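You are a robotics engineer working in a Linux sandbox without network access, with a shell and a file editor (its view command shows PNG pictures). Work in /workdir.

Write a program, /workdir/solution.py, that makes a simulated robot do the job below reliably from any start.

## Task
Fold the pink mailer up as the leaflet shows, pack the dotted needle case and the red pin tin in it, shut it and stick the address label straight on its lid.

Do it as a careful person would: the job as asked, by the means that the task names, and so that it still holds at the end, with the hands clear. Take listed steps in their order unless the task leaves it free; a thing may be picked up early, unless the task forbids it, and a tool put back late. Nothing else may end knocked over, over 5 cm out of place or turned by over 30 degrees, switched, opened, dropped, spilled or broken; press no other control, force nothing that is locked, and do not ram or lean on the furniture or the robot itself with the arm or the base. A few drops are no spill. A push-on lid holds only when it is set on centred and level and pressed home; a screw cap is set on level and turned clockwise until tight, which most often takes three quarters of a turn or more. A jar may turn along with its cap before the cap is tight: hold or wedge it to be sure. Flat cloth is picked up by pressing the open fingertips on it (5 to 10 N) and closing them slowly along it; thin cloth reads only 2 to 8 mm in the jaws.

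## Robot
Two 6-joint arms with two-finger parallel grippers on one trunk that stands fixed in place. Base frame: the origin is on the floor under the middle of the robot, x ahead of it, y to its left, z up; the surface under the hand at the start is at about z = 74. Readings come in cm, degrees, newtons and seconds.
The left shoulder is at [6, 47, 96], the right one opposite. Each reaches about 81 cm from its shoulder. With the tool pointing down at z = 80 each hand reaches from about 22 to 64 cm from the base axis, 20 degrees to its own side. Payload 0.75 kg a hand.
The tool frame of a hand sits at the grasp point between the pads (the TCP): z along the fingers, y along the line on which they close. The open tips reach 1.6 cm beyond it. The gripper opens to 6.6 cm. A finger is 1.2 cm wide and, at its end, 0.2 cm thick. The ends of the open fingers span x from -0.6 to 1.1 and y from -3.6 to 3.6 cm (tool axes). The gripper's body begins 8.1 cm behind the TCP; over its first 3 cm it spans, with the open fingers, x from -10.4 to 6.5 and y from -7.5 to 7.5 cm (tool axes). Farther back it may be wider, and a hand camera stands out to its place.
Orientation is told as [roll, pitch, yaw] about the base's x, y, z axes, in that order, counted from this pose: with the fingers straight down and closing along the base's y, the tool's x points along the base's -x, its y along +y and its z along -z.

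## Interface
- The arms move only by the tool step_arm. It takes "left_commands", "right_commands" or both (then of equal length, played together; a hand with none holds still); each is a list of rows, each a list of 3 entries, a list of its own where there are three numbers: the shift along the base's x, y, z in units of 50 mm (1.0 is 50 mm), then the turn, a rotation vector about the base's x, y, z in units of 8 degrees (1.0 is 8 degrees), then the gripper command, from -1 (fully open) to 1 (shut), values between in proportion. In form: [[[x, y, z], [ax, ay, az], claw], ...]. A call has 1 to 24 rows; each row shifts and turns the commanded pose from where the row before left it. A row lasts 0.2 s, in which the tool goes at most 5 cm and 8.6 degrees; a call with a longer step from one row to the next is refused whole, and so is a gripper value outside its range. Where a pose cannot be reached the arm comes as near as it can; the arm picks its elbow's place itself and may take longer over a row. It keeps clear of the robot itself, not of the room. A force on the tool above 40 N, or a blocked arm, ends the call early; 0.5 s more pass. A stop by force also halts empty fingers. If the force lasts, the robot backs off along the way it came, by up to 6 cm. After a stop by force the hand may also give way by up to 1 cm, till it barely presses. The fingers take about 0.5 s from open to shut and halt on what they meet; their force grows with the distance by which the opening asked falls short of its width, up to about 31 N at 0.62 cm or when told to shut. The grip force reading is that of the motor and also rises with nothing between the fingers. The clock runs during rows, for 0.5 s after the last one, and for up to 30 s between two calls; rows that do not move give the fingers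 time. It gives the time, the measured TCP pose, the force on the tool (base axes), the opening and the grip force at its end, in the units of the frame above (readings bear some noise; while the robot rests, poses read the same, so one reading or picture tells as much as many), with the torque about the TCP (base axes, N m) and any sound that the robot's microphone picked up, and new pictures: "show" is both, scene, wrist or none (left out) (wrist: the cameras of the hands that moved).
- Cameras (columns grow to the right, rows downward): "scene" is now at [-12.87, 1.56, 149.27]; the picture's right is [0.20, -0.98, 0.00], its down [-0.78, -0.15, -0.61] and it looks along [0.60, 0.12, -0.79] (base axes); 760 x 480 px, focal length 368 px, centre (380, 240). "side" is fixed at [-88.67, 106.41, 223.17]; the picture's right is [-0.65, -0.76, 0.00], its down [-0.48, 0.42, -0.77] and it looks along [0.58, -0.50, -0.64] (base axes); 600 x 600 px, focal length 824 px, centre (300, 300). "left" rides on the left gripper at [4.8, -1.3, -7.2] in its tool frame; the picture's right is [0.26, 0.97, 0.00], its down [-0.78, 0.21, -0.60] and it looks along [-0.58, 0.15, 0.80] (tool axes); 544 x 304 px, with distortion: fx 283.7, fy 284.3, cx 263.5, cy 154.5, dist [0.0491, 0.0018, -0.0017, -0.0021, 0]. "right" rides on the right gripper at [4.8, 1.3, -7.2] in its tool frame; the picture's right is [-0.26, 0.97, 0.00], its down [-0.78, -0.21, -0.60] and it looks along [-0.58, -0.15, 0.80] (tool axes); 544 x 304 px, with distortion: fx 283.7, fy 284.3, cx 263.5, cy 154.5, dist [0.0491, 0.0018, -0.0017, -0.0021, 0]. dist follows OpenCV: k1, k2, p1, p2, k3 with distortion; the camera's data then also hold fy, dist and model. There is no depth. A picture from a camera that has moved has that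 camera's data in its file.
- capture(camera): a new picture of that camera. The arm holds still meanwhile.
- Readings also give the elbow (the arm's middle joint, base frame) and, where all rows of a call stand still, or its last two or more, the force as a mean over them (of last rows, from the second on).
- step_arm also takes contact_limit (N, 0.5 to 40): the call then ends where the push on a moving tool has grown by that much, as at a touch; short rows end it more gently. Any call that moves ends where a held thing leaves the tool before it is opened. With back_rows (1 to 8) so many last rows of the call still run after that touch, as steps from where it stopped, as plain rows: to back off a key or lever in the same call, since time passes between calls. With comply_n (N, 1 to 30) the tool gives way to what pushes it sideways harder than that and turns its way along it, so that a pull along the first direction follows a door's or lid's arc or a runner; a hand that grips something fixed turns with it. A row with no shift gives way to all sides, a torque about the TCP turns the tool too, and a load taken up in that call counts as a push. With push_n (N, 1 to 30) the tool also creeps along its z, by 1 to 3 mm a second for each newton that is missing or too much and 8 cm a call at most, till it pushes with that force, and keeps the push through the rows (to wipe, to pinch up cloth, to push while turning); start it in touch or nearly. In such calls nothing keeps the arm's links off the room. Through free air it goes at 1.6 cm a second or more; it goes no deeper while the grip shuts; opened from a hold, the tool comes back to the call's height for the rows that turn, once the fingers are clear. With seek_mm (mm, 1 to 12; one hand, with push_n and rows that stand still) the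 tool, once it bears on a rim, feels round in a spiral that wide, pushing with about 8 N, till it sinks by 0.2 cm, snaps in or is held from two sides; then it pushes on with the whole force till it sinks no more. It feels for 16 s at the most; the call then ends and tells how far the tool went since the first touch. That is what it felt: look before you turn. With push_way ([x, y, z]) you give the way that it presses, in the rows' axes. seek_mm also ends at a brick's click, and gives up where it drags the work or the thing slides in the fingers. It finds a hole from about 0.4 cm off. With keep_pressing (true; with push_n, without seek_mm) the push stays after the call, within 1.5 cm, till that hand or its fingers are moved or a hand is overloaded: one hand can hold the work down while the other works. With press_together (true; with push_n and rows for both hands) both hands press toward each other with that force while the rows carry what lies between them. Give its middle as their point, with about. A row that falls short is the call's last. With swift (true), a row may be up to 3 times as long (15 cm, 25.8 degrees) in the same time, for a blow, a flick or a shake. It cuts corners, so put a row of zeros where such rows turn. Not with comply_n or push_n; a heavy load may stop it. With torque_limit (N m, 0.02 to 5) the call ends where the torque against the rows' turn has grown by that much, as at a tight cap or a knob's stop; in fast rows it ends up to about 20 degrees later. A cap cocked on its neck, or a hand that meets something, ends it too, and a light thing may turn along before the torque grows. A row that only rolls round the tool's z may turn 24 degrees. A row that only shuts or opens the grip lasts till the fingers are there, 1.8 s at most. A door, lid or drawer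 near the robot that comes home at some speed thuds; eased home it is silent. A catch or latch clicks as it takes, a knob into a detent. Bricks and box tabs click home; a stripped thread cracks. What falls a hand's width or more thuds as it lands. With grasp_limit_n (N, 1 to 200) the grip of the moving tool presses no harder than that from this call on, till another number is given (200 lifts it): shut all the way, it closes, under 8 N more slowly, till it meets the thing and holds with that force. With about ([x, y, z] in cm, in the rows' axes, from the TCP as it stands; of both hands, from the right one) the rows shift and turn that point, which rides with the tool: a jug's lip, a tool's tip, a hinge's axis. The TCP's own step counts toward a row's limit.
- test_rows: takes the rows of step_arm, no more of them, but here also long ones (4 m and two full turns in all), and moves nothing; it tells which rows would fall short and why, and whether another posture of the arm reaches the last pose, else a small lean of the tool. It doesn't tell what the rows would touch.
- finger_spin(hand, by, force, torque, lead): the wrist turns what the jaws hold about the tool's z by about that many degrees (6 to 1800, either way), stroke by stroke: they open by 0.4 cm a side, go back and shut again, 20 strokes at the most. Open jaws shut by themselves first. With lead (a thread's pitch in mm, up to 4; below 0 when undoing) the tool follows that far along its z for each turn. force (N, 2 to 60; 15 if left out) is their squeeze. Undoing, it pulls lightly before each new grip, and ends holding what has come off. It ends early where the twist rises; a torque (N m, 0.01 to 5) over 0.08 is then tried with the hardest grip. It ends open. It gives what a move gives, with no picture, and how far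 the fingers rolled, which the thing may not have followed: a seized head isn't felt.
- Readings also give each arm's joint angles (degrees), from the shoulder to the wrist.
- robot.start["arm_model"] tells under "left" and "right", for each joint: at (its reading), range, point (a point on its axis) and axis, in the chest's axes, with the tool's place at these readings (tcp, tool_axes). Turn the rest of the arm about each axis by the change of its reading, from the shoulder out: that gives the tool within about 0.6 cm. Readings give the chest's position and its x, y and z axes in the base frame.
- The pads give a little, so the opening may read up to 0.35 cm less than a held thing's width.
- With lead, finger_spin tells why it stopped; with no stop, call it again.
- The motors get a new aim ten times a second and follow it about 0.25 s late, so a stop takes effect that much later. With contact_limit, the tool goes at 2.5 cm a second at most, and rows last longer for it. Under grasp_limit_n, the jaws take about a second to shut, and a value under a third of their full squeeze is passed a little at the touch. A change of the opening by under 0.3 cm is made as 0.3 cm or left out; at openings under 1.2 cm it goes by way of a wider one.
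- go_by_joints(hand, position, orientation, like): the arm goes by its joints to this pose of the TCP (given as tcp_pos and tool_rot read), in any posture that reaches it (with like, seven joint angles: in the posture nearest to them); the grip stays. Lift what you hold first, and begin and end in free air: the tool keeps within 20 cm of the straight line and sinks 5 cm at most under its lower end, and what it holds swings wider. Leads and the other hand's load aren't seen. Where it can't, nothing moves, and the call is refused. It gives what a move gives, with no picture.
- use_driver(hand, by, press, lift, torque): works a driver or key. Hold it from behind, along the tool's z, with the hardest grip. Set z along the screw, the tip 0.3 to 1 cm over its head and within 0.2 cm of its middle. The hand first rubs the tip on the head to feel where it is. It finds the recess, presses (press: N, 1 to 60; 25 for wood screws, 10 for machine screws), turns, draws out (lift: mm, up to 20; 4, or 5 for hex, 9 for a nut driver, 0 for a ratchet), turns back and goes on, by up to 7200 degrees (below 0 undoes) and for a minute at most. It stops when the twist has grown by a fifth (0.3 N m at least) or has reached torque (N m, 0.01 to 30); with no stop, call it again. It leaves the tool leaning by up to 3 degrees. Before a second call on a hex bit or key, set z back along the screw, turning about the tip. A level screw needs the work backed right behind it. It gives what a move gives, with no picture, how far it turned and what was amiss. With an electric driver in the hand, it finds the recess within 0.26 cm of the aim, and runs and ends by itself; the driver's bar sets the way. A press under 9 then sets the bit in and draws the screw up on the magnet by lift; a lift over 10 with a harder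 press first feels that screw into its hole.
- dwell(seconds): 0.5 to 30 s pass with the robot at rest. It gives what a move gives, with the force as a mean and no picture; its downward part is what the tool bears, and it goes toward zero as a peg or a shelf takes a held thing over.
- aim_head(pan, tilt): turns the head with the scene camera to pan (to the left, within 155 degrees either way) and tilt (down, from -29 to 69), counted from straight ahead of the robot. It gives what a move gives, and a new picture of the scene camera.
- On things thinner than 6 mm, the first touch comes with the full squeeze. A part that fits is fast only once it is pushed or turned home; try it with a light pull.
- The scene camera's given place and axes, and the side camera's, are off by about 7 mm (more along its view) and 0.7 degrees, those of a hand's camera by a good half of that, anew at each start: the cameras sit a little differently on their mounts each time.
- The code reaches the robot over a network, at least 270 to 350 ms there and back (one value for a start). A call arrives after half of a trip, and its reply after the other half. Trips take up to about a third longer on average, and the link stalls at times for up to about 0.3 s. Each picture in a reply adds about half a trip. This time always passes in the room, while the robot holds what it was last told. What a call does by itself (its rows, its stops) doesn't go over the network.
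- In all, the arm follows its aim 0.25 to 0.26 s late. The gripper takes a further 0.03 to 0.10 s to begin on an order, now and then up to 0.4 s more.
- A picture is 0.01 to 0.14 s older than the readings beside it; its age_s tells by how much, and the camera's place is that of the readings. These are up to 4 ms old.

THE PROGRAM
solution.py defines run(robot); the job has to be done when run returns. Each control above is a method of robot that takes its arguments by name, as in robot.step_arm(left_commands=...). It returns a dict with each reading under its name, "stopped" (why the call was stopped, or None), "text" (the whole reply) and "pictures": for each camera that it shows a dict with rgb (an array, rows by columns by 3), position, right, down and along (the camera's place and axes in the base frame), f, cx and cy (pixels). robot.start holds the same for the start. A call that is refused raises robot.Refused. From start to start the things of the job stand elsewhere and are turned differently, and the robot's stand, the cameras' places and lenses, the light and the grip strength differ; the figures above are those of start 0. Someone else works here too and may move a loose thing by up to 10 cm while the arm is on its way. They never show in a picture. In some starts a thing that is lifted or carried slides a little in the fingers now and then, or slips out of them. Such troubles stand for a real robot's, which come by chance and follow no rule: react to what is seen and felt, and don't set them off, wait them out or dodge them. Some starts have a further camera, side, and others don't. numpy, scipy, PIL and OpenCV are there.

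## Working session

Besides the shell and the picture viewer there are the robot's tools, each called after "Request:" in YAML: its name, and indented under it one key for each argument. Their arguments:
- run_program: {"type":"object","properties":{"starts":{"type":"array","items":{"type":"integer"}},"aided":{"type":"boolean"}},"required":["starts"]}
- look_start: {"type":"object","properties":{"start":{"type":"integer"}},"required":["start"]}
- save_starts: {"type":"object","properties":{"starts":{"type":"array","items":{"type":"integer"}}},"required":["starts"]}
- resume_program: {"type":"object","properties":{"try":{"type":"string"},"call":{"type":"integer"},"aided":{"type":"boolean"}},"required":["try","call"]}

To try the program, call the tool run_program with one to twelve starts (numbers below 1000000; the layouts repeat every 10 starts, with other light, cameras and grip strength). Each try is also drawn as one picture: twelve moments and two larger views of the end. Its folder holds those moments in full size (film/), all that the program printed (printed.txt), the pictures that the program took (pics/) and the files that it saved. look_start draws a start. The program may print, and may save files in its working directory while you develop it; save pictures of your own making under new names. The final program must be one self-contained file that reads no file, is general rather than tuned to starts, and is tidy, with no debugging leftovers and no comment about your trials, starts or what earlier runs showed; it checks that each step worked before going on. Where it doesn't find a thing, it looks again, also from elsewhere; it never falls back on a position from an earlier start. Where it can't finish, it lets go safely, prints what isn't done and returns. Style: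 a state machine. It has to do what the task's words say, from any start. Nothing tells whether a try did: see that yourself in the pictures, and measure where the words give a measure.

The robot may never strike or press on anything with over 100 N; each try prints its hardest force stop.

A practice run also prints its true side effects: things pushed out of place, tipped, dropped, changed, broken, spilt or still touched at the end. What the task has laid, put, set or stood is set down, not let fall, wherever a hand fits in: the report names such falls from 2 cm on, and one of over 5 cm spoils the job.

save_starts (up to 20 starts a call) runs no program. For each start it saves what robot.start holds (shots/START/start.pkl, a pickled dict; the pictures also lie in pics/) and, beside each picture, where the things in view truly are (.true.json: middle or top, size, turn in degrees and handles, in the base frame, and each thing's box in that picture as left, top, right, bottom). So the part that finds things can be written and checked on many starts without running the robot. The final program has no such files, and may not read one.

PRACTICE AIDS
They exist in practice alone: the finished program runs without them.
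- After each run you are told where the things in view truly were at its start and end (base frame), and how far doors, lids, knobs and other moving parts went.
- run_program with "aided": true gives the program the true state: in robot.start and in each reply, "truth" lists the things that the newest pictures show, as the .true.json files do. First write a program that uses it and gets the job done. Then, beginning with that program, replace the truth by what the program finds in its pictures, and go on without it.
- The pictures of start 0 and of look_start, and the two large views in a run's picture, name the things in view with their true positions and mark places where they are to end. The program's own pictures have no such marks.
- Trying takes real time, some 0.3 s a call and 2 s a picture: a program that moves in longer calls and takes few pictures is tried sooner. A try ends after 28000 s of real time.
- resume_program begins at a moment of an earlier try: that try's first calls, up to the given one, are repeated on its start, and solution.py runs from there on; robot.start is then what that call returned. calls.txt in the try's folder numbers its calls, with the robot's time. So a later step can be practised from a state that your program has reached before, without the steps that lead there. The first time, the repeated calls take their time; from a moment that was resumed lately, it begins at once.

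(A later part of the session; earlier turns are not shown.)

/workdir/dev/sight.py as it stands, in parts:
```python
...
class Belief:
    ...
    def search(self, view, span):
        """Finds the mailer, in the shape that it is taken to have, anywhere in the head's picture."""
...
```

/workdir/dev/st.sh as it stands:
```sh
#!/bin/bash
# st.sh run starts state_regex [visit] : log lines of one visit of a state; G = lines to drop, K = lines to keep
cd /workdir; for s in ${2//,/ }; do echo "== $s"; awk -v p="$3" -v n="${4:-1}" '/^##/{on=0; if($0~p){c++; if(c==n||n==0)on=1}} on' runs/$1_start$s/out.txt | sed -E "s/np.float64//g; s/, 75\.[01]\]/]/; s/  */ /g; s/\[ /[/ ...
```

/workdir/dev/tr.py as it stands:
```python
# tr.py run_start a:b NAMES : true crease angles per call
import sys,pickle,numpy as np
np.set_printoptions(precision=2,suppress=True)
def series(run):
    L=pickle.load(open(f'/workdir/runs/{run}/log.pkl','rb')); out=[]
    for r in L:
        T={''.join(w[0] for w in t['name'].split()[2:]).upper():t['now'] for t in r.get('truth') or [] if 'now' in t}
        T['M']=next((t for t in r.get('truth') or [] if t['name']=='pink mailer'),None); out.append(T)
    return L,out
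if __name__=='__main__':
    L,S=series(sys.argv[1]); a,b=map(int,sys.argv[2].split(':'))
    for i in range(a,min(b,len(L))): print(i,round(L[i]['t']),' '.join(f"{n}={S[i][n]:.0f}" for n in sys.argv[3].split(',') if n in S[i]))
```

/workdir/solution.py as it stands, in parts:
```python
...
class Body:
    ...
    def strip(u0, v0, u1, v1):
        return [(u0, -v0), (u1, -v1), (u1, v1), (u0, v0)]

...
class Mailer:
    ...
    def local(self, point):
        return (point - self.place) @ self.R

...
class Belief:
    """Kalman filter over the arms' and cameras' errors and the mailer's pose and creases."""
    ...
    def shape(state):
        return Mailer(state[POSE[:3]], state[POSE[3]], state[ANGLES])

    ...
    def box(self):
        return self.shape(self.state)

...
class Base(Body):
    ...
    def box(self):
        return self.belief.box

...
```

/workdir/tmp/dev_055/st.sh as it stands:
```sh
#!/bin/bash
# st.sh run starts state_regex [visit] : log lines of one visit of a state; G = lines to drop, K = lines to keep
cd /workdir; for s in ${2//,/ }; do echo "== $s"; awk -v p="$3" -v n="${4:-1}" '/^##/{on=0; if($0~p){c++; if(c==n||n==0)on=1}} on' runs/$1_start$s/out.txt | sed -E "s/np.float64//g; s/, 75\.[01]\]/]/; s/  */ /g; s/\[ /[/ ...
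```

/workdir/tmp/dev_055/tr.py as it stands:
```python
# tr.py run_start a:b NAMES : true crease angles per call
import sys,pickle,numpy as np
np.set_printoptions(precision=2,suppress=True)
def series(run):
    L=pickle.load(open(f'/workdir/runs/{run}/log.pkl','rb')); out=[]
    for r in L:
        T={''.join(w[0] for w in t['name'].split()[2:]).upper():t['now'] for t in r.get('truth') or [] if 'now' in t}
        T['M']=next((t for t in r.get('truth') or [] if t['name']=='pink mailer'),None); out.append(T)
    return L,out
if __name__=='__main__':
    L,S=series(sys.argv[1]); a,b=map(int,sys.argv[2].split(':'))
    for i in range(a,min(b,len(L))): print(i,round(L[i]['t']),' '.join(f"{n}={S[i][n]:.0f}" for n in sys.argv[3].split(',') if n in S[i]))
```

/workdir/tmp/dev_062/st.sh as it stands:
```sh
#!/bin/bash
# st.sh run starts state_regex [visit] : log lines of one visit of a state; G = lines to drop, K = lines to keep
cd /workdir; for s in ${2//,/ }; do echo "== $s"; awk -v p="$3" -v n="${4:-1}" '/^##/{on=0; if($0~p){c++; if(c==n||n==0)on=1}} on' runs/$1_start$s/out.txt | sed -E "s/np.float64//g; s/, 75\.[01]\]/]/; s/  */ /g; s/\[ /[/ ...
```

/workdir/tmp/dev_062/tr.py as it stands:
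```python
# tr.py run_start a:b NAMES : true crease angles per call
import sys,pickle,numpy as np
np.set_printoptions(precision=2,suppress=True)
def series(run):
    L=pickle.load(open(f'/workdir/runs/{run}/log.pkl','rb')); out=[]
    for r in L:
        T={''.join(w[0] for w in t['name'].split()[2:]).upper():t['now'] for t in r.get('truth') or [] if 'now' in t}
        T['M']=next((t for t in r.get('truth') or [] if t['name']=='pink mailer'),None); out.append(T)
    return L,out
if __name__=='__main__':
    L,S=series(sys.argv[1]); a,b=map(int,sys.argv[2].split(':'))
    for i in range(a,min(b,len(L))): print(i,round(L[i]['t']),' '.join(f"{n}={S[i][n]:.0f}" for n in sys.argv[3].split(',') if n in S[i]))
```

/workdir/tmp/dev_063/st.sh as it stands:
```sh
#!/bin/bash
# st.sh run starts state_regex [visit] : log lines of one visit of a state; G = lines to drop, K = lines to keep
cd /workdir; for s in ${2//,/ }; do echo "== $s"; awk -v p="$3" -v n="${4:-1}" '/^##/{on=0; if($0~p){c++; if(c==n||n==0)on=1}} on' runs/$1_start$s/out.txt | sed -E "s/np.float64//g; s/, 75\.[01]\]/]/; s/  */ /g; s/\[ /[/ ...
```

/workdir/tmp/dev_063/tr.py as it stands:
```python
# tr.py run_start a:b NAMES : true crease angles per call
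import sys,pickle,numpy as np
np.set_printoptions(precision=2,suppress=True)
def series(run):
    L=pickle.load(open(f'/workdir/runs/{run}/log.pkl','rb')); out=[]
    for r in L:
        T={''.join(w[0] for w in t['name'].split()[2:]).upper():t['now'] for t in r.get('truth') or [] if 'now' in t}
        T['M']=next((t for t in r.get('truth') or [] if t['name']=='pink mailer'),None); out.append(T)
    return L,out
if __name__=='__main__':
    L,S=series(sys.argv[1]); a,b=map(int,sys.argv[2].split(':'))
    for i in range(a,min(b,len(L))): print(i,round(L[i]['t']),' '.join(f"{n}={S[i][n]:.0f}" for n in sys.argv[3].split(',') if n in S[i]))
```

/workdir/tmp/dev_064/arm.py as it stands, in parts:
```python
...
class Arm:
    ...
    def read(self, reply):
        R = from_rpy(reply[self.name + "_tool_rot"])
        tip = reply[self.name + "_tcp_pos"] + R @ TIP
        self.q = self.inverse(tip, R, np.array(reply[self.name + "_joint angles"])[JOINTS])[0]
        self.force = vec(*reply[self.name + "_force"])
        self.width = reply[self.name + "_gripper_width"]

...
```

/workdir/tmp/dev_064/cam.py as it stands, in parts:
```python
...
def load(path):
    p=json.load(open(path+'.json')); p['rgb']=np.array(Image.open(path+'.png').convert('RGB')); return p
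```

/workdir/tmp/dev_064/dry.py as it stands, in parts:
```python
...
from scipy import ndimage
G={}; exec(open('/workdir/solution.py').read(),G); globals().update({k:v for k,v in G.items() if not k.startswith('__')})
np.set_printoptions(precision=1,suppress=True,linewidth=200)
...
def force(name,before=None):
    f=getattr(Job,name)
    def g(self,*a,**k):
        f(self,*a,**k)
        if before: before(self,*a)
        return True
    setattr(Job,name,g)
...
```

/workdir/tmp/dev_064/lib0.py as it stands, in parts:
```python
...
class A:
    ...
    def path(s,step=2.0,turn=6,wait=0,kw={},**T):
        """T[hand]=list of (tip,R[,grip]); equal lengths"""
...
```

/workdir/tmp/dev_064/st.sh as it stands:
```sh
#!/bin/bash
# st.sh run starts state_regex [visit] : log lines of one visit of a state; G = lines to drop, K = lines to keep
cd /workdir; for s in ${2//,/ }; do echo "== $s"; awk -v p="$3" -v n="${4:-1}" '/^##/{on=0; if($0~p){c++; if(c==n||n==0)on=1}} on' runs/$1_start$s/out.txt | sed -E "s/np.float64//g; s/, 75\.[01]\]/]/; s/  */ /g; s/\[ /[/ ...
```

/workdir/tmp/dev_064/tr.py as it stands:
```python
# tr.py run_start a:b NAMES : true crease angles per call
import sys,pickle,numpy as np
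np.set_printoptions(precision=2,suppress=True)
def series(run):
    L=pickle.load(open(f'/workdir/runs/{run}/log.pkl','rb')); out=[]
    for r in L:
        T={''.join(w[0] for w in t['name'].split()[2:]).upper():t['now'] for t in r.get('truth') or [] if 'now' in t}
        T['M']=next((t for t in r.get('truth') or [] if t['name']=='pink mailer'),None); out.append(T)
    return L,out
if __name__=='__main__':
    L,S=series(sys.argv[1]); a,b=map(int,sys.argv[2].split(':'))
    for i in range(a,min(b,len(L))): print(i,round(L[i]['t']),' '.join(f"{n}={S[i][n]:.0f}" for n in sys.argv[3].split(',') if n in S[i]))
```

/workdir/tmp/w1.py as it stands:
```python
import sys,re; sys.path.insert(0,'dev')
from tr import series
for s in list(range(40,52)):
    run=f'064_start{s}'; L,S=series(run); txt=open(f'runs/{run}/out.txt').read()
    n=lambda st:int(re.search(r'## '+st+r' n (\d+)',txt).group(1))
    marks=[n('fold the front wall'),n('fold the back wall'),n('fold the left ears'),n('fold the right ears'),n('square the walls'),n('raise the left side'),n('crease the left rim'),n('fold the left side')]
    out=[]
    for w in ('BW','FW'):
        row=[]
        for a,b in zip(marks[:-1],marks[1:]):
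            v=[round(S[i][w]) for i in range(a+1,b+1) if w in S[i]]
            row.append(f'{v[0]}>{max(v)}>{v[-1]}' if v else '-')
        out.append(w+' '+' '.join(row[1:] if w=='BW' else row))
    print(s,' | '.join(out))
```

```bash
cd /workdir; cp -r dev tmp/dev_065; for s in 52 53 54 55 56 57 58 59 60 61 65 67; do echo "$s $(grep END runs/065_start$s/out.txt | sed "s/the //g; s/'//g")"; grep -h "STOP\|EXC" runs/065_start$s/out.txt | cut -c1-170; done; sed -i "s/list(range(40,52))/map(int,sys.argv[2].split(','))/; s/064_start/{sys.argv[1]}_start/" tmp/w1.py; python3 tmp/w1.py 065 52,53,55,56,57,58,59,60,61,65,67
```

```text
52 END None {place mailer: 6, lift flaps: 6} 1450
53 END None {place mailer: 3, lift flaps: 3, fold tuck: 2, square right wing: 2, square left wing: 2, shut lid: 2} 1379
STOP stopped in row 2 (right hand): the force on the tool passed its limit at 40 N (the readings are from after the stop); the commanded pose is now the measured one | M[
54 END fold right ears {place mailer: 2, lift flaps: 2, fold right ears: 4} 482
STOP stopped in row 2 (right hand): the force on the tool passed its limit at 40 N (the readings are from after the stop); the commanded pose is now the measured one | M[
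STOP out of reach | M[34.1, 1.3, 75.0]-101/0 BW=78 FW=86 LBE=83 LFE=82 RFE=-36 RIW=16
STOP out of reach | M[34.1, 1.4, 75.0]-101/0 BW=78 FW=86 LBE=83 LFE=82 RFE=-36 RIW=16
STOP out of reach | M[34.1, 1.4, 75.0]-101/0 BW=78 FW=86 LBE=83 LFE=80 RFE=-36 RIW=16
55 END None {place mailer: 2, raise left side: 2} 1249
56 END None {place mailer: 2, lift flaps: 2, fetch label: 2} 1144
STOP stopped in row 10 (right hand): the force on the tool passed its limit at 40 N (the readings are from after the stop); the commanded pose is now the measured one | [
57 END None {place mailer: 2, lift flaps: 2} 1150
58 END fold tuck {fold tuck: 8, square right wing: 3, square left wing: 3, shut lid: 3} 1445
STOP out of reach | M[36.6, -1.5, 75.0]-89/0 FW=90 LBE=89 LFE=89 LIW=89 LLW=95 LOW=90 LWT=90 L=80 RFE=89 RLW=98 TF=98
STOP out of reach | M[37.3, -1.5, 75.0]-85/0 FW=90 LBE=90 LFE=90 LIW=87 LLW=95 LOW=90 LWT=92 L=74 RFE=89 RLW=98 TF=101
59 END None {fold tuck: 5, square right wing: 2, square left wing: 2, shut lid: 2} 1424
STOP out of reach | M[35.9, -1.0, 75.0]-90/0 FW=91 LBE=90 LFE=90 LIW=86 LLW=99 LOW=90 LWT=94 L=80 RFE=89 RLW=93 TF=149
60 END None {place mailer: 2, lift flaps: 2, fold left ears: 2, fold right ears: 2, fold tuck: 2, square right wing: 2, square left wing: 2, shut lid: 2} 1360
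STOP stopped in row 6 (left hand): the force on the tool passed its limit at 43 N (the readings are from after the stop); the commanded pose is now the measured one | M[3
STOP stopped in row 9 (right hand): the force on the tool passed its limit at 40 N (the readings are from after the stop); the commanded pose is now the measured one | M[
61 END fold tuck {place mailer: 2, fold left ears: 2, fold tuck: 8, square right wing: 2, square left wing: 2, shut lid: 2} 1401
STOP stopped in row 17 (left hand): the force on the tool passed its limit at 41 N (the readings are from after the stop); the commanded pose is now the measured one | M[
STOP out of reach | M[36.2, -1.7, 75.0]-86/0 FW=90 LBE=89 LFE=89 LIW=85 LLW=98 LOW=90 LWT=94 L=80 RFE=89 RLW=96 TF=97
STOP out of reach | M[36.9, -1.9, 75.0]-83/0 FW=90 LBE=90 LFE=90 LIW=85 LLW=98 LOW=90 LWT=94 L=77 RFE=89 RLW=96 TF=100
STOP out of reach | M[37.2, -1.9, 75.0]-81/0 FW=90 LBE=90 LFE=90 LIW=86 LLW=98 LOW=90 LWT=94 L=80 RFE=89 RLW=96 TF=98
65 END None {place mailer: 5, lift flaps: 2, fold right side: 2, latch right side: 2} 1340
67 END None {place mailer: 2, lift flaps: 2, fold tuck: 2, square right wing: 2, square left wing: 2, shut lid: 2} 1290
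52 BW 0>145>85 85>85>78 78>82>78 78>91>84 84>84>83 83>83>83 | FW 18>148>86 85>85>85 85>85>82 82>82>81 81>92>86 86>86>83 83>85>85
53 BW 1>146>86 86>86>78 78>81>79 79>92>85 85>85>83 83>85>85 | FW 15>153>88 87>87>87 87>87>84 84>85>83 83>91>89 89>89>86 86>86>85
55 BW 0>148>87 87>87>80 80>86>80 80>92>87 84>84>84 84>84>83 | FW 18>151>88 86>86>86 86>88>83 83>85>83 83>92>88 84>84>82 82>82>82
56 BW 1>147>87 86>86>80 80>80>78 78>91>87 87>87>85 85>86>86 | FW 30>158>92 91>91>91 91>91>87 87>90>88 88>88>88 88>88>87 87>87>86
57 BW 0>146>86 86>86>80 80>81>79 79>92>86 86>86>85 85>88>86 | FW 17>151>87 86>86>86 86>86>83 83>84>83 83>91>88 88>88>86 86>86>85
58 BW 0>145>86 85>85>78 78>82>78 78>92>86 86>86>85 85>85>85 | FW 22>158>91 90>90>90 90>90>86 86>88>86 86>86>86 86>86>85 85>85>85
59 BW 0>142>84 83>83>76 76>82>75 75>92>82 82>82>82 82>84>84 | FW 13>154>89 88>88>88 88>89>85 85>88>84 84>92>89 89>89>86 86>86>84
60 BW 0>145>86 85>85>79 79>82>79 79>91>86 86>86>84 84>84>84 | FW 16>159>92 91>91>91 91>91>86 86>88>86 86>86>86 86>86>82 82>84>84
61 BW 0>144>84 84>84>77 77>81>76 76>92>85 85>85>84 84>87>85 | FW 18>158>92 91>91>91 90>90>86 86>89>87 87>87>87 87>87>87 87>87>86
65 BW 0>148>88 88>88>82 82>86>81 81>92>88 88>88>85 85>85>85 | FW 18>158>91 91>91>90 90>92>86 86>88>86 86>86>86 86>86>85 85>85>85
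67 BW 0>144>85 85>85>78 78>82>77 77>92>85 85>85>84 84>85>85 | FW 19>155>89 88>88>88 88>89>85 85>87>85 85>85>85 85>85>84 84>85>85
```

```bash
cd /workdir; X='s/M\[[^|]*\]-?[0-9]+//; s/ (LBE|RBE|LFE|RFE|LIW|RIW|LOW|ROW|LWT|RWT|BW|FW)=[-0-9]+//g; s/\/[0-9] / /; s/\{front.*(lid: [-0-9]+, tuck: [0-9]+).*(Rw: [0-9]+).*(Lw: [0-9]+)/\1 \2 \3/' G='guess\|press\|^look\|left |' W=125 dev/st.sh 065 52,55,56,57,65,53,58,59,60,61,67 "shut the lid" 1
```

```text
== 52
## shut the lid n 428 t 1305
 steer [0.15 0.23 0.01] [1.07 -0.02 -1.41] [1.6 4. 1.] 6.02 |  LLW=93 L=51 RLW=93 TF=90
 steer [0.29 0.39 0.09] [3.03 -0.06 -2.3] [-0.9 2.6 0.8] 4.55 |  LLW=93 L=50 RLW=93 TF=124
 steer [0.31 0.39 -0.12] [3. 1.49 -3.58] [-3.6 -3.6 4.2] 4.6 |  LLW=93 L=51 RLW=93 TF=124
 ! 436 stopped in row 3 (right hand): the held thing left the tool; the commanded pose is now the measured one
 steer [0.33 0.96 0.02] [2.68 1.7 -3.1] [3.5 3.2 0.9] 3.84 |  LLW=93 L=53 RLW=93 TF=134
 steer [0.47 0.59 -0.1] [-1.12 -0.42 -0.88] [4.3 2. 0.4] 3.86 |  LLW=93 L=56 RLW=93 TF=130
 ! 440 stopped in row 2 (right hand): the held thing left the tool; the commanded pose is now the measured one
 steer [-0.24 -0.48 -0.04] [-0.75 0.29 -0.48] [-0.5 1.3 2.7] 2.98 |  LLW=93 L=73 RLW=93 TF=110
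 steer [-0.23 -0.46 -0.04] [0.54 0.34 -0.7] [-2.3 -2.1 2.2] 2.98 |  LLW=93 L=73 RLW=93 TF=110
 lid [0.24 0.42 -0.22] [0.1 -3. 1.4] 4.18 |  LLW=93 L=77 RLW=93 TF=100
 lid [0.27 0.26 -0.01] [-1.6 -3.6 10.4] 4.15 |  LLW=93 L=91 RLW=93 TF=88
 down [2.75 -4.11 5.65] [-1.1 -4.1 9.7] |  LLW=93 L=91 RLW=93 TF=88
 n 448 t 1351 [35.65 -1.37 75.05] -92.2 lid: 86, tuck: 92 Rw: 90 Lw: 90}
== 55
## shut the lid n 363 t 1106
 steer [0.13 0.08 -0.12] [1.07 -0.08 -1.41] [1.1 3.8 0.9] 6.07 |  LLW=92 L=53 RLW=93 TF=86
 steer [0.16 0.15 0.] [3.03 -0.22 -2.3] [-2.2 2.4 2.6] 4.54 |  LLW=92 L=56 RLW=93 TF=122
 steer [0.33 0.69 0.06] [3.67 -0.26 -2.64] [-0.2 2.6 1.1] 3.94 |  LLW=92 L=54 RLW=93 TF=127
 steer [0.38 0.49 -0.07] [2.11 -0.05 -2.54] [0.8 3.5 1.5] 4.0 |  LLW=92 L=56 RLW=93 TF=126
 ! 372 stopped in row 2 (right hand): the held thing left the tool; the commanded pose is now the measured one
 steer [0.5 1.27 0.05] [2.93 0.68 -2.45] [3.8 3.2 2.5] 3.16 |  LLW=92 L=65 RLW=93 TF=136
 steer [0.64 0.67 -0.15] [-1.38 -0.91 -0.61] [5.1 2.9 1.2] 3.18 |  LLW=92 L=68 RLW=93 TF=130
 lid [0.1 -0.03 -0.2] [-0.6 -0.9 2.] 4.23 |  LLW=92 L=76 RLW=93 TF=100
 lid [0.12 0.03 -0.13] [2.3 -1.2 5.8] 4.22 |  LLW=92 L=91 TF=88
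 down [2.59 -4.33 5.52] [0.1 0. 13.9] |  LLW=92 L=91 TF=88
 n 381 t 1148 [36.13 -0.84 75.22] -95.4 lid: 86, tuck: 92 Rw: 90 Lw: 90}
== 56
## shut the lid n 318 t 966
 steer [0.25 0.11 -0.06] [1.07 -0.04 -1.41] [1.3 3. 1.4] 6.1 |  LLW=92 L=51 RLW=93 TF=90
 steer [0.3 0.28 0.1] [3.03 -0.11 -2.3] [-1.4 1.3 1.9] 4.59 |  LLW=92 L=50 RLW=93 TF=123
 steer [0.23 0.43 -0.13] [3.59 1.99 -4.14] [-2.2 -2.7 3.6] 4.48 |  LLW=92 L=52 RLW=93 TF=126
 steer [0.32 0.62 0.02] [2.34 1.01 -2.58] [3.1 3.3 0.3] 4.0 |  LLW=92 L=54 RLW=93 TF=130
 steer [0.34 0.47 -0.02] [0.54 0.93 -2.06] [3. 2. 0.6] 3.89 |  LLW=92 L=55 RLW=93 TF=130
 ! 330 stopped in row 2 (right hand): the held thing left the tool; the commanded pose is now the measured one
 ! 331 stopped in row 7 (right hand): the held thing left the tool; the commanded pose is now the measured one
 steer [0.41 0.84 -0.1] [1.2 1.55 -2.11] [4.2 2.1 3.1] 3.03 |  LLW=92 L=69 RLW=93 TF=138
 steer [0.24 0. -0.06] [-2.41 -0.06 0.48] [3. 1.8 -0.2] 3.0 |  LLW=92 L=71 RLW=93 TF=128
 lid [0.01 0.08 -0.22] [-1. -1.3 2.1] 4.22 |  LLW=92 L=77 RLW=93 TF=100
 lid [0.08 0.07 0.03] [0.3 -0.6 8.7] 4.18 |  LLW=92 L=91 RLW=93 TF=88
 down [2.57 -4.31 5.7] [0. -1.2 10.4] |  LLW=92 L=91 RLW=93 TF=88
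 n 338 t 1012 [35.33 -2.9 75.09] -94.8 lid: 86, tuck: 92 Rw: 90 Lw: 90}
== 57
## shut the lid n 337 t 1007
 steer [0.16 0.1 0.13] [1.07 0.02 -1.41] [1.3 2.5 1.2] 5.98 |  LLW=91 L=51 RLW=93 TF=88
 steer [0.2 0.35 0.43] [3.03 0.05 -2.3] [-0.3 2.3 2.3] 4.59 |  LLW=91 L=48 RLW=93 TF=121
 steer [0.24 0.12 -0.12] [4.14 2.93 -6.5] [-1.1 -0.2 4.3] 4.59 |  LLW=91 L=53 RLW=93 TF=120
 steer [0.37 0.5 -0.06] [4.79 2.94 -6.85] [2.5 3.5 0.6] 3.84 |  LLW=91 L=57 RLW=93 TF=128
 steer [0.4 0.43 -0.01] [3.28 2.97 -6.02] [2.6 2.3 1.3] 3.84 |  LLW=91 L=57 RLW=93 TF=127
 ! 347 stopped in row 2 (right hand): the held thing left the tool; the commanded pose is now the measured one
 ! 348 stopped in row 7 (right hand): the held thing left the tool; the commanded pose is now the measured one
 steer [0.37 0.89 -0.3] [4.29 4.15 -6.48] [2.9 1.7 2.9] 2.99 |  LLW=91 L=72 RLW=93 TF=133
 steer [0.12 -0.35 -0.21] [-1.74 -0.5 -0.34] [0.3 2.4 -0.5] 3.13 |  LLW=91 L=74 RLW=93 TF=110
 lid [0.03 0.26 -0.23] [-1.1 -0.8 2.6] 4.22 |  LLW=91 L=78 RLW=93 TF=100
 lid [0.12 0.17 0.] [-0.4 -2. 10.7] 4.22 |  LLW=91 L=91 TF=88
 down [2.6 -4.2 5.68] [0.1 -1.7 10.2] |  LLW=91 L=91 TF=88
 n 356 t 1051 [35.62 -1.93 74.94] -89.4 lid: 86, tuck: 92 Rw: 90 Lw: 90}
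== 65
## shut the lid n 387 t 1188
 steer [0.05 0.05 -0.1] [1.07 -0.08 -1.41] [1.6 3.4 0.8] 6.01 |  LLW=91 L=50 RLW=93 TF=90
 steer [0.16 0.38 0.03] [3.02 -0.21 -2.3] [0.9 2.2 2.] 4.5 |  LLW=91 L=48 RLW=93 TF=125
 steer [0.18 0.36 0.02] [2.09 -0.29 -2.11] [1.4 4.9 1.7] 4.53 |  LLW=91 L=48 RLW=93 TF=125
 ! 396 stopped in row 2 (right hand): the held thing left the tool; the commanded pose is now the measured one
 steer [0.29 0.77 0.08] [1.99 -0.16 -2.39] [0.8 0.8 1.5] 3.91 |  LLW=91 L=51 RLW=93 TF=131
 steer [0.36 0.52 -0.11] [-0.1 -0.63 -1.93] [3.8 4.1 1.3] 3.94 |  LLW=91 L=54 RLW=93 TF=129
 ! 400 stopped in row 3 (right hand): the held thing left the tool; the commanded pose is now the measured one
 ! 401 stopped in row 6 (right hand): the held thing left the tool; the commanded pose is now the measured one
 steer [0.43 0.68 -0.2] [0.36 -0.41 -1.32] [2.6 2.8 1.9] 3.25 |  LLW=91 L=68 RLW=93 TF=130
 steer [0.14 0.14 -0.05] [-1.77 -0.87 0.58] [1. -1.2 1.] 3.22 |  LLW=91 L=69 RLW=93 TF=122
 lid [0.07 0.21 -0.19] [-0.7 -2.1 1.9] 4.34 |  LLW=91 L=75 RLW=93 TF=101
 lid [0.19 0.14 -0.16] [1.7 0.4 5.4] 4.31 |  LLW=91 L=91 RLW=93 TF=88
 down [2.7 -4.24 5.49] [3.1 0.3 11.7] |  LLW=91 L=91 RLW=93 TF=88
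 n 409 t 1236 [36.31 -0.1 75.22] -95.4 lid: 87, tuck: 92 Rw: 90 Lw: 90}
== 53
## shut the lid n 347 t 1092
 ! 351 stopped in row 15 (right hand): the held thing left the tool; the commanded pose is now the measured one
 ! 352 stopped in row 3 (right hand): the held thing left the tool; the commanded pose is now the measured one
 steer [0.29 1.03 1.13] [1.06 -0.12 -1.41] [0.4 -1.1 4.8] 6.1 |  LLW=94 L=37 RLW=95 TF=93
 ! 354 stopped in row 11 (right hand): the held thing left the tool; the commanded pose is now the measured one
 n 357 t 1121 [38.12 -3.57 75.02] -90.5 lid: -2, tuck: 64 Rw: 94 Lw: 94}
== 58
## shut the lid n 309 t 964
 ! 313 stopped in row 15 (right hand): the held thing left the tool; the commanded pose is now the measured one
 steer [0.22 1.06 1.17] [1.07 0.05 -1.41] [2. -0.4 9.] 6.14 |  LLW=94 L=35 RLW=94 TF=88
 n 317 t 988 [37.34 -4.06 75.07] -82.4 lid: -2, tuck: 64 Rw: 93 Lw: 93}
== 59
## shut the lid n 320 t 966
 ! 324 stopped in row 15 (right hand): the held thing left the tool; the commanded pose is now the measured one
 steer [0.08 0.19 -0.05] [1.06 0. -1.42] [2.3 2.9 1.4] 5.97 |  LLW=94 L=50 RLW=93 TF=90
 steer [0.05 0.19 -0.18] [3.02 0.01 -2.32] [-0.6 3.6 1.3] 4.53 |  LLW=94 L=54 RLW=93 TF=122
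 steer [0.21 0.77 0.06] [3.66 0.02 -2.67] [2.6 5.5 0.5] 3.78 |  LLW=94 L=53 RLW=93 TF=131
 steer [0.48 0.49 -0.01] [0.3 -2.21 -0.78] [3. 3.2 -0.1] 3.81 |  LLW=94 L=55 RLW=93 TF=127
 ! 330 stopped in row 5 (right hand): the held thing left the tool; the commanded pose is now the measured one
 steer [0.43 1. -0.02] [1.66 -0.37 -1.71] [2.7 2.9 2.2] 3.06 |  LLW=94 L=67 RLW=93 TF=134
 steer [0.52 0.63 -0.03] [-2.62 -2.69 0.86] [4.1 3.2 0.5] 3.07 |  LLW=94 L=68 RLW=93 TF=129
 lid [-0.01 -0.1 -0.23] [-0.7 -1.5 1.8] 4.2 |  LLW=94 L=77 RLW=93 TF=100
 lid [-0.04 0.16 1.24] [-4.2 -7.7 20.7] 4.11 |  LLW=94 L=80 RLW=93 TF=98
 down [2.44 -4.14 6.94] [-3.8 -7.3 20.9] |  LLW=97 L=81 RLW=93 TF=98
 n 338 t 1008 [35.54 -0.9 75.14] -90.7 lid: 79, tuck: 92 Rw: 90 Lw: 90}
== 60
## shut the lid n 344 t 1075
 ! 348 stopped in row 15 (right hand): the held thing left the tool; the commanded pose is now the measured one
 steer [0.06 1.24 1.57] [1.07 0.03 -1.41] [2.3 1.5 7.2] 6.12 |  LLW=92 L=32 RLW=93 TF=80
 ! 350 stopped in row 10 (right hand): the held thing left the tool; the commanded pose is now the measured one
 n 353 t 1101 [34.59 3.43 75.09] -85.9 {front: 86, back: 90, tuck: 64, Ro: 91, Rr: 77, Ri: 101, Rfe: 90, Rbe: 90, Rw: 91, Lo:
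== 61
## shut the lid n 330 t 1005
 steer [0.05 0.99 1.45] [1.07 0.01 -1.42] [0.9 0.6 8.4] 5.8 |  LLW=94 L=34 RLW=94 TF=96
 n 337 t 1026 [41.23 -2.99 74.93] -89.5 lid: -2, tuck: 64 Rw: 93 Lw: 99}
== 67
## shut the lid n 330 t 1018
 steer [0.06 0.64 1.28] [1.07 0.01 -1.41] [0.5 -0.2 8.9] 6.11 |  LLW=92 L=38 RLW=94 TF=89
 n 337 t 1041 [37.4 -3.57 74.99] -80.9 {front: 90, back: 90, tuck: 64, Ro: 90, Rr: 77, Ri: 101, Rfe: 90, Rbe: 90, Rw: 94, Lo:
```

```bash
cd /workdir; cat > tmp/w2.py <<'P'
import sys,re; sys.path.insert(0,'dev')
from tr import series
for r in sys.argv[1].split(','):
    run=('065' if int(r)>51 else '064')+'_start'+r; L,S=series(run); txt=open(f'runs/{run}/out.txt').read()
    for n in map(int,re.findall(r'## shut the lid n (\d+)',txt)[:int(sys.argv[3]) if len(sys.argv)>3 else 1]):
        st=re.search(r'steer \[.*?\]',txt[txt.index(f'## shut the lid n {n}'):]).group(0)
        last={}
        print(r,n,st)
        for i in range(n-12,n+int(sys.argv[2])):
            last.update(S[i])
            if i>=n+2:
                m=S[i]['M']; print('  ',i,' '.join(f"{k}={S[i][k]:.1f}" if k in S[i] else f"({k}={last[k]:.0f})" for k in 'L TF LLW RLW BW LOW ROW LWT RWT LIW RIW'.split() if k in last),m and (m['centre'],m['yaw'],m['tilt']))
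P
python3 tmp/w2.py 53,58,60,61,67,52,55,57,59 6 | cut -c1-170
```

```text
53 347 steer [0.29 1.03 1.13]
   349 L=-13.0 TF=59.6 LLW=93.8 RLW=94.7 (BW=91) LOW=89.5 (ROW=90) LWT=92.8 (RWT=92) LIW=86.4 (RIW=87) ([36.8, -1.8, 75.0], -97.0, 0)
   350 L=-13.0 TF=59.6 LLW=93.8 RLW=94.7 (BW=91) LOW=89.5 (ROW=90) LWT=92.8 (RWT=92) LIW=86.4 (RIW=87) ([36.8, -1.8, 75.0], -97.0, 0)
   351 L=37.2 TF=91.6 LLW=93.8 RLW=94.6 (BW=91) LOW=90.2 (ROW=90) LWT=92.8 RWT=92.4 LIW=86.4 (RIW=87) ([36.8, -1.8, 75.0], -97.0, 0)
   352 L=36.4 TF=93.5 LLW=93.8 RLW=94.6 (BW=91) LOW=90.5 (ROW=90) LWT=92.8 RWT=92.4 LIW=86.4 (RIW=87) ([36.8, -1.8, 75.0], -97.0, 0)
58 309 steer [0.22 1.06 1.17]
   311 L=-14.6 TF=61.5 LLW=94.1 RLW=94.1 BW=90.5 LOW=90.5 (ROW=90) LWT=90.9 (RWT=92) LIW=88.3 (RIW=87) ([36.1, -3.5, 75.0], -88.0, 0)
   312 L=-14.6 TF=61.5 LLW=94.1 RLW=94.1 BW=90.5 LOW=90.5 (ROW=90) LWT=90.9 (RWT=92) LIW=88.3 (RIW=87) ([36.1, -3.5, 75.0], -88.0, 0)
   313 L=33.3 TF=88.5 LLW=94.0 RLW=94.1 (BW=90) LOW=90.5 (ROW=90) LWT=91.0 RWT=92.1 LIW=88.3 (RIW=87) ([36.1, -3.5, 75.0], -88.0, 0)
   314 L=34.9 TF=88.2 LLW=94.0 RLW=94.1 (BW=90) LOW=90.5 (ROW=90) LWT=91.7 RWT=92.1 LIW=87.6 (RIW=87) ([36.1, -3.5, 75.0], -88.0, 0)
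60 344 steer [0.06 1.24 1.57]
   346 L=-14.0 TF=63.5 LLW=92.0 RLW=93.0 BW=90.6 LOW=89.5 (ROW=90) LWT=92.1 (RWT=92) LIW=87.1 (RIW=87) ([35.9, -1.2, 75.0], -89.0, 0)
   347 L=-13.9 TF=63.6 LLW=92.0 RLW=93.0 BW=90.6 LOW=89.4 (ROW=90) LWT=92.1 (RWT=92) LIW=87.1 (RIW=87) ([35.9, -1.2, 75.0], -89.0, 0)
   348 L=32.4 TF=78.6 LLW=92.0 RLW=93.0 (BW=91) LOW=90.1 (ROW=90) LWT=92.1 RWT=92.3 LIW=87.1 (RIW=87) ([35.8, -1.2, 75.0], -89.0, 0)
   349 L=32.4 TF=79.9 LLW=92.0 RLW=93.0 (BW=91) LOW=90.5 (ROW=90) LWT=92.1 RWT=92.3 LIW=87.1 (RIW=87) ([35.8, -1.3, 75.0], -89.0, 0)
61 330 steer [0.05 0.99 1.45]
   332 L=-14.9 TF=62.5 LLW=93.5 RLW=94.2 BW=90.5 LOW=90.5 (ROW=90) LWT=91.9 (RWT=92) LIW=87.3 (RIW=88) ([36.8, -1.0, 75.0], -90.0, 0)
   333 L=-14.9 TF=62.5 LLW=93.5 RLW=94.2 BW=90.5 LOW=90.5 (ROW=90) LWT=91.9 (RWT=92) LIW=87.3 (RIW=88) ([36.8, -1.0, 75.0], -90.0, 0)
   334 L=34.4 TF=96.1 LLW=93.5 RLW=94.2 (BW=90) LOW=90.4 (ROW=90) LWT=91.9 RWT=91.6 LIW=87.3 (RIW=88) ([36.8, -1.0, 75.0], -90.0, 0)
   335 L=-3.4 TF=65.2 LLW=93.2 RLW=94.0 (BW=90) LOW=89.5 (ROW=90) LWT=91.8 (RWT=92) LIW=87.4 (RIW=88) ([41.2, -3.2, 75.3], -90.0, 3)
67 330 steer [0.06 0.64 1.28]
   332 L=-14.5 TF=61.4 LLW=92.3 RLW=94.2 BW=90.6 LOW=90.5 (ROW=90) LWT=92.0 (RWT=92) LIW=87.2 (RIW=87) ([35.8, -1.5, 75.0], -90.0, 0)
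   333 L=-14.5 TF=61.4 LLW=92.3 RLW=94.2 BW=90.6 LOW=90.5 (ROW=90) LWT=92.0 (RWT=92) LIW=87.2 (RIW=87) ([35.8, -1.5, 75.0], -90.0, 0)
   334 L=37.6 TF=89.1 LLW=92.3 RLW=94.1 (BW=91) LOW=90.4 (ROW=90) LWT=92.0 RWT=92.1 LIW=87.2 (RIW=87) ([35.8, -1.5, 75.0], -90.0, 0)
   335 L=-19.5 TF=43.1 LLW=92.2 RLW=94.1 BW=88.4 LOW=89.4 (ROW=90) LWT=91.9 (RWT=92) LIW=87.3 (RIW=87) ([35.4, -2.5, 76.2], -92.0, 8)
52 428 steer [0.15 0.23 0.01]
   430 L=-14.5 TF=61.3 LLW=93.3 RLW=93.3 (BW=91) LOW=89.7 (ROW=90) LWT=92.7 (RWT=92) LIW=86.5 (RIW=87) ([35.4, -0.7, 75.0], -91.0, 0)
   431 L=-14.5 TF=61.3 LLW=93.3 RLW=93.3 (BW=91) LOW=89.5 (ROW=90) LWT=92.7 (RWT=92) LIW=86.5 (RIW=87) ([35.4, -0.7, 75.1], -91.0, 0)
   432 L=50.9 TF=90.4 LLW=93.3 RLW=93.3 (BW=91) LOW=89.5 (ROW=90) LWT=92.7 RWT=91.9 LIW=86.5 (RIW=87) ([35.3, -0.8, 75.0], -91.0, 0)
   433 L=50.1 TF=124.0 LLW=93.3 RLW=93.3 (BW=91) LOW=89.5 (ROW=90) LWT=92.7 RWT=91.9 LIW=86.5 (RIW=87) ([35.3, -0.8, 75.0], -91.0, 0)
55 363 steer [ 0.13  0.08 -0.12]
   365 L=-12.9 TF=59.2 LLW=92.0 RLW=92.8 BW=90.6 LOW=89.6 (ROW=90) LWT=90.0 (RWT=92) LIW=89.2 (RIW=88) ([36.3, -0.8, 75.0], -94.0, 0)
   366 L=-12.9 TF=59.2 LLW=92.0 RLW=92.8 BW=90.6 LOW=89.8 (ROW=90) LWT=90.0 (RWT=92) LIW=89.2 (RIW=88) ([36.3, -0.8, 75.0], -94.0, 0)
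   367 L=53.1 TF=86.3 LLW=92.0 RLW=92.8 (BW=91) LOW=89.7 (ROW=90) LWT=90.1 RWT=91.4 LIW=89.2 (RIW=88) ([36.3, -0.8, 75.0], -94.0, 0)
   368 L=56.5 TF=121.8 LLW=92.0 RLW=92.8 (BW=91) LOW=89.6 (ROW=90) LWT=90.1 RWT=91.4 LIW=89.2 (RIW=88) ([36.3, -0.8, 75.0], -94.0, 0)
57 337 steer [0.16 0.1  0.13]
   339 L=-13.4 TF=59.8 LLW=91.1 RLW=93.4 BW=90.6 LOW=90.4 (ROW=90) LWT=91.8 (RWT=92) LIW=87.5 (RIW=87) ([35.6, -1.7, 75.0], -89.0, 0)
   340 L=-13.4 TF=59.8 LLW=91.1 RLW=93.4 BW=90.6 LOW=90.5 (ROW=90) LWT=92.6 (RWT=92) LIW=86.6 (RIW=87) ([35.6, -1.7, 75.0], -89.0, 0)
   341 L=50.7 TF=87.9 LLW=91.1 RLW=93.4 (BW=91) LOW=90.4 (ROW=90) LWT=93.9 RWT=91.8 LIW=85.4 (RIW=87) ([35.6, -1.7, 75.0], -89.0, 0)
   342 L=48.0 TF=120.9 LLW=91.1 RLW=93.4 (BW=91) LOW=90.4 (ROW=90) LWT=94.0 RWT=91.8 LIW=85.3 (RIW=87) ([35.6, -1.7, 75.0], -89.0, 0)
59 320 steer [ 0.08  0.19 -0.05]
   322 L=-14.0 TF=60.7 LLW=94.3 RLW=92.8 BW=90.3 LOW=90.5 (ROW=90) LWT=92.4 (RWT=92) LIW=86.8 (RIW=88) ([35.8, -0.9, 75.0], -90.0, 0)
   323 L=-14.0 TF=60.7 LLW=94.3 RLW=92.8 BW=90.3 LOW=90.3 (ROW=90) LWT=92.4 (RWT=92) LIW=86.8 (RIW=88) ([35.8, -0.9, 75.0], -90.0, 0)
   324 L=50.8 TF=87.6 LLW=94.3 RLW=92.8 (BW=90) LOW=90.5 (ROW=90) LWT=92.4 RWT=91.6 LIW=86.9 (RIW=88) ([35.8, -0.9, 75.0], -90.0, 0)
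   325 L=50.2 TF=89.7 LLW=94.3 RLW=92.8 (BW=90) LOW=90.3 (ROW=90) LWT=92.4 RWT=91.6 LIW=86.9 (RIW=88) ([35.8, -0.9, 75.0], -90.0, 0)
```

```bash
cd /workdir; cat > tmp/w3.py <<'P'
import sys,re,glob,pickle; sys.path.insert(0,'dev')
from tr import series
G={}; exec(open('/workdir/solution.py').read(),G); globals().update({k:v for k,v in G.items() if not k.startswith('__')})
for r in sys.argv[1].split(','):
    run=('065' if int(r)>51 else '064')+'_start'+r; L,S=series(run); txt=open(f'runs/{run}/out.txt').read()
    for n in map(int,re.findall(r'## shut the lid n (\d+)',txt)):
        st=re.search(r'steer \[.*?\]',txt[txt.index(f'## shut the lid n {n}'):]).group(0)
        f=glob.glob(f'runs/{run}/ck_*shut_the_lid.pkl'); c=min((pickle.load(open(x,'rb')) for x in f),key=lambda c:abs(c['call']-n))
        a=object.__new__(Arm); vars(a).update(c['arms'][0]); box=Belief.shape(c['state']); out=[]
        for i in range(n+1,n+6):
            a.read(L[i]); out.append(f"{np.round(box.local(a.tip),2)}F{a.force[2]:.0f}")
        m=S[n+1]['M'] or S[n+2]['M']
        print(r,'JAM' if float(st.strip(']').split()[-1])>.8 else 'ok ',*out[1:],)
P
python3 tmp/w3.py 53,58,60,61,67,52,55,56,57,59,65,41,42,43,48,49,51 | sed 's/  */ /g'
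```

```text
53 JAM [-8.12 -2.03 5.59]F10 [-8.11 -2.02 5.56]F22 [-8.08 -2.04 5.62]F3 [-8.03 -2.03 5.61]F7
53 ok [-8. -2.2 5.56]F15 [-8.08 -2.2 5.54]F18 [-7.99 -2.19 5.57]F20 [-7.99 -2.19 5.57]F20
58 JAM [-8.1 -2.02 5.66]F17 [-8.09 -2.02 5.65]F20 [-8.05 -2. 5.72]F5 [-8.03 -1.99 5.63]F21
58 JAM [-8.3 -2.1 5.58]F15 [-8.27 -2.1 5.58]F21 [-8.25 -2.08 5.63]F3 [-8.26 -2.04 5.6 ]F22
58 ok [-8.03 -2. 5.69]F14 [-8.06 -2. 5.69]F18 [-8.06 -2. 5.69]F15 [-8.06 -2. 5.69]F17
60 JAM [-8.23 -1.94 5.61]F11 [-8.26 -1.94 5.57]F20 [-8.21 -1.94 5.65]F1 [-8.17 -1.89 5.54]F24
60 ok [-8.1 -2.1 5.64]F16 [-8.09 -2.1 5.63]F16 [-8.22 -2.11 5.62]F23 [-8.2 -2.12 5.63]F19
61 JAM [-8.19 -1.94 5.71]F17 [-8.19 -1.94 5.71]F18 [-8.18 -1.92 5.7 ]F19 [-8.9 -2.54 4.1 ]F1
61 ok [-8.09 -2.02 5.69]F17 [-8.09 -2.02 5.7 ]F16 [-8.09 -2.01 5.69]F16 [-8.08 -2.01 5.7 ]F16
67 JAM [-8.12 -2.17 5.64]F15 [-8.11 -2.16 5.63]F21 [-8.12 -2.15 5.63]F19 [-8.36 -1.98 5.39]F16
67 ok [-8.11 -2.16 5.69]F17 [-8.1 -2.14 5.7 ]F16 [-8.09 -2.14 5.7 ]F16 [-8.09 -2.14 5.7 ]F16
52 ok [-8.07 -2.07 5.67]F14 [-8.12 -2.06 5.67]F21 [-8.11 -2.09 5.67]F16 [-8.11 -2.08 5.67]F17
55 ok [-8.16 -1.98 5.46]F12 [-8.15 -1.98 5.45]F20 [-8.16 -1.98 5.44]F21 [-8.16 -1.97 5.44]F22
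56 ok [-7.97 -2.08 5.71]F14 [-7.98 -2.08 5.7 ]F16 [-8.06 -2.08 5.67]F22 [-8.07 -2.09 5.67]F21
57 ok [-7.93 -2.07 5.66]F13 [-7.93 -2.06 5.64]F20 [-7.93 -2.05 5.63]F20 [-7.93 -2.05 5.63]F21
59 ok [-8.05 -2.01 5.67]F15 [-8.08 -2. 5.66]F21 [-8.04 -2.01 5.72]F3 [-8.06 -1.99 5.67]F19
59 ok [-8.21 -1.99 5.64]F16 [-8.18 -1.97 5.64]F22 [-8.12 -1.94 5.67]F3 [-8.11 -1.91 5.62]F22
65 ok [-8.16 -1.96 5.59]F14 [-8.2 -1.98 5.58]F16 [-8.22 -1.98 5.57]F21 [-8.17 -1.99 5.57]F20
41 ok [-8.07 -1.87 5.77]F13 [-8.05 -1.86 5.75]F19 [-8.06 -1.87 5.74]F21 [-8.07 -1.86 5.74]F20
42 JAM [-8.07 -2.16 5.7 ]F17 [-8.07 -2.15 5.7 ]F20 [-8.05 -2.15 5.7 ]F6 [-8.03 -2.12 5.73]F6
42 ok [-8.09 -2.17 5.75]F19 [-8.08 -2.15 5.75]F18 [-8.07 -2.13 5.75]F18 [-8.06 -2.13 5.75]F20
43 JAM [-8.11 -2.06 5.54]F14 [-8.12 -2.06 5.52]F20 [-8.1 -2.07 5.57]F3 [-8.04 -2.05 5.52]F21
48 JAM [-8.23 -2.08 5.63]F18 [-8.23 -2.06 5.62]F16 [-8.23 -2.05 5.61]F15 [-8.16 -2.03 5.68]F2
48 ok [-8.19 -2.06 5.64]F17 [-8.19 -2.05 5.64]F16 [-8.19 -2.04 5.64]F15 [-8.19 -2.04 5.64]F15
49 ok [-8.18 -1.92 5.68]F14 [-8.2 -1.92 5.66]F21 [-8.2 -1.92 5.66]F20 [-8.19 -1.9 5.66]F20
51 ok [-8.07 -1.99 5.79]F14 [-8.09 -1.98 5.76]F21 [-8. -1.97 5.83]F4 [-8.03 -1.94 5.74]F24
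```

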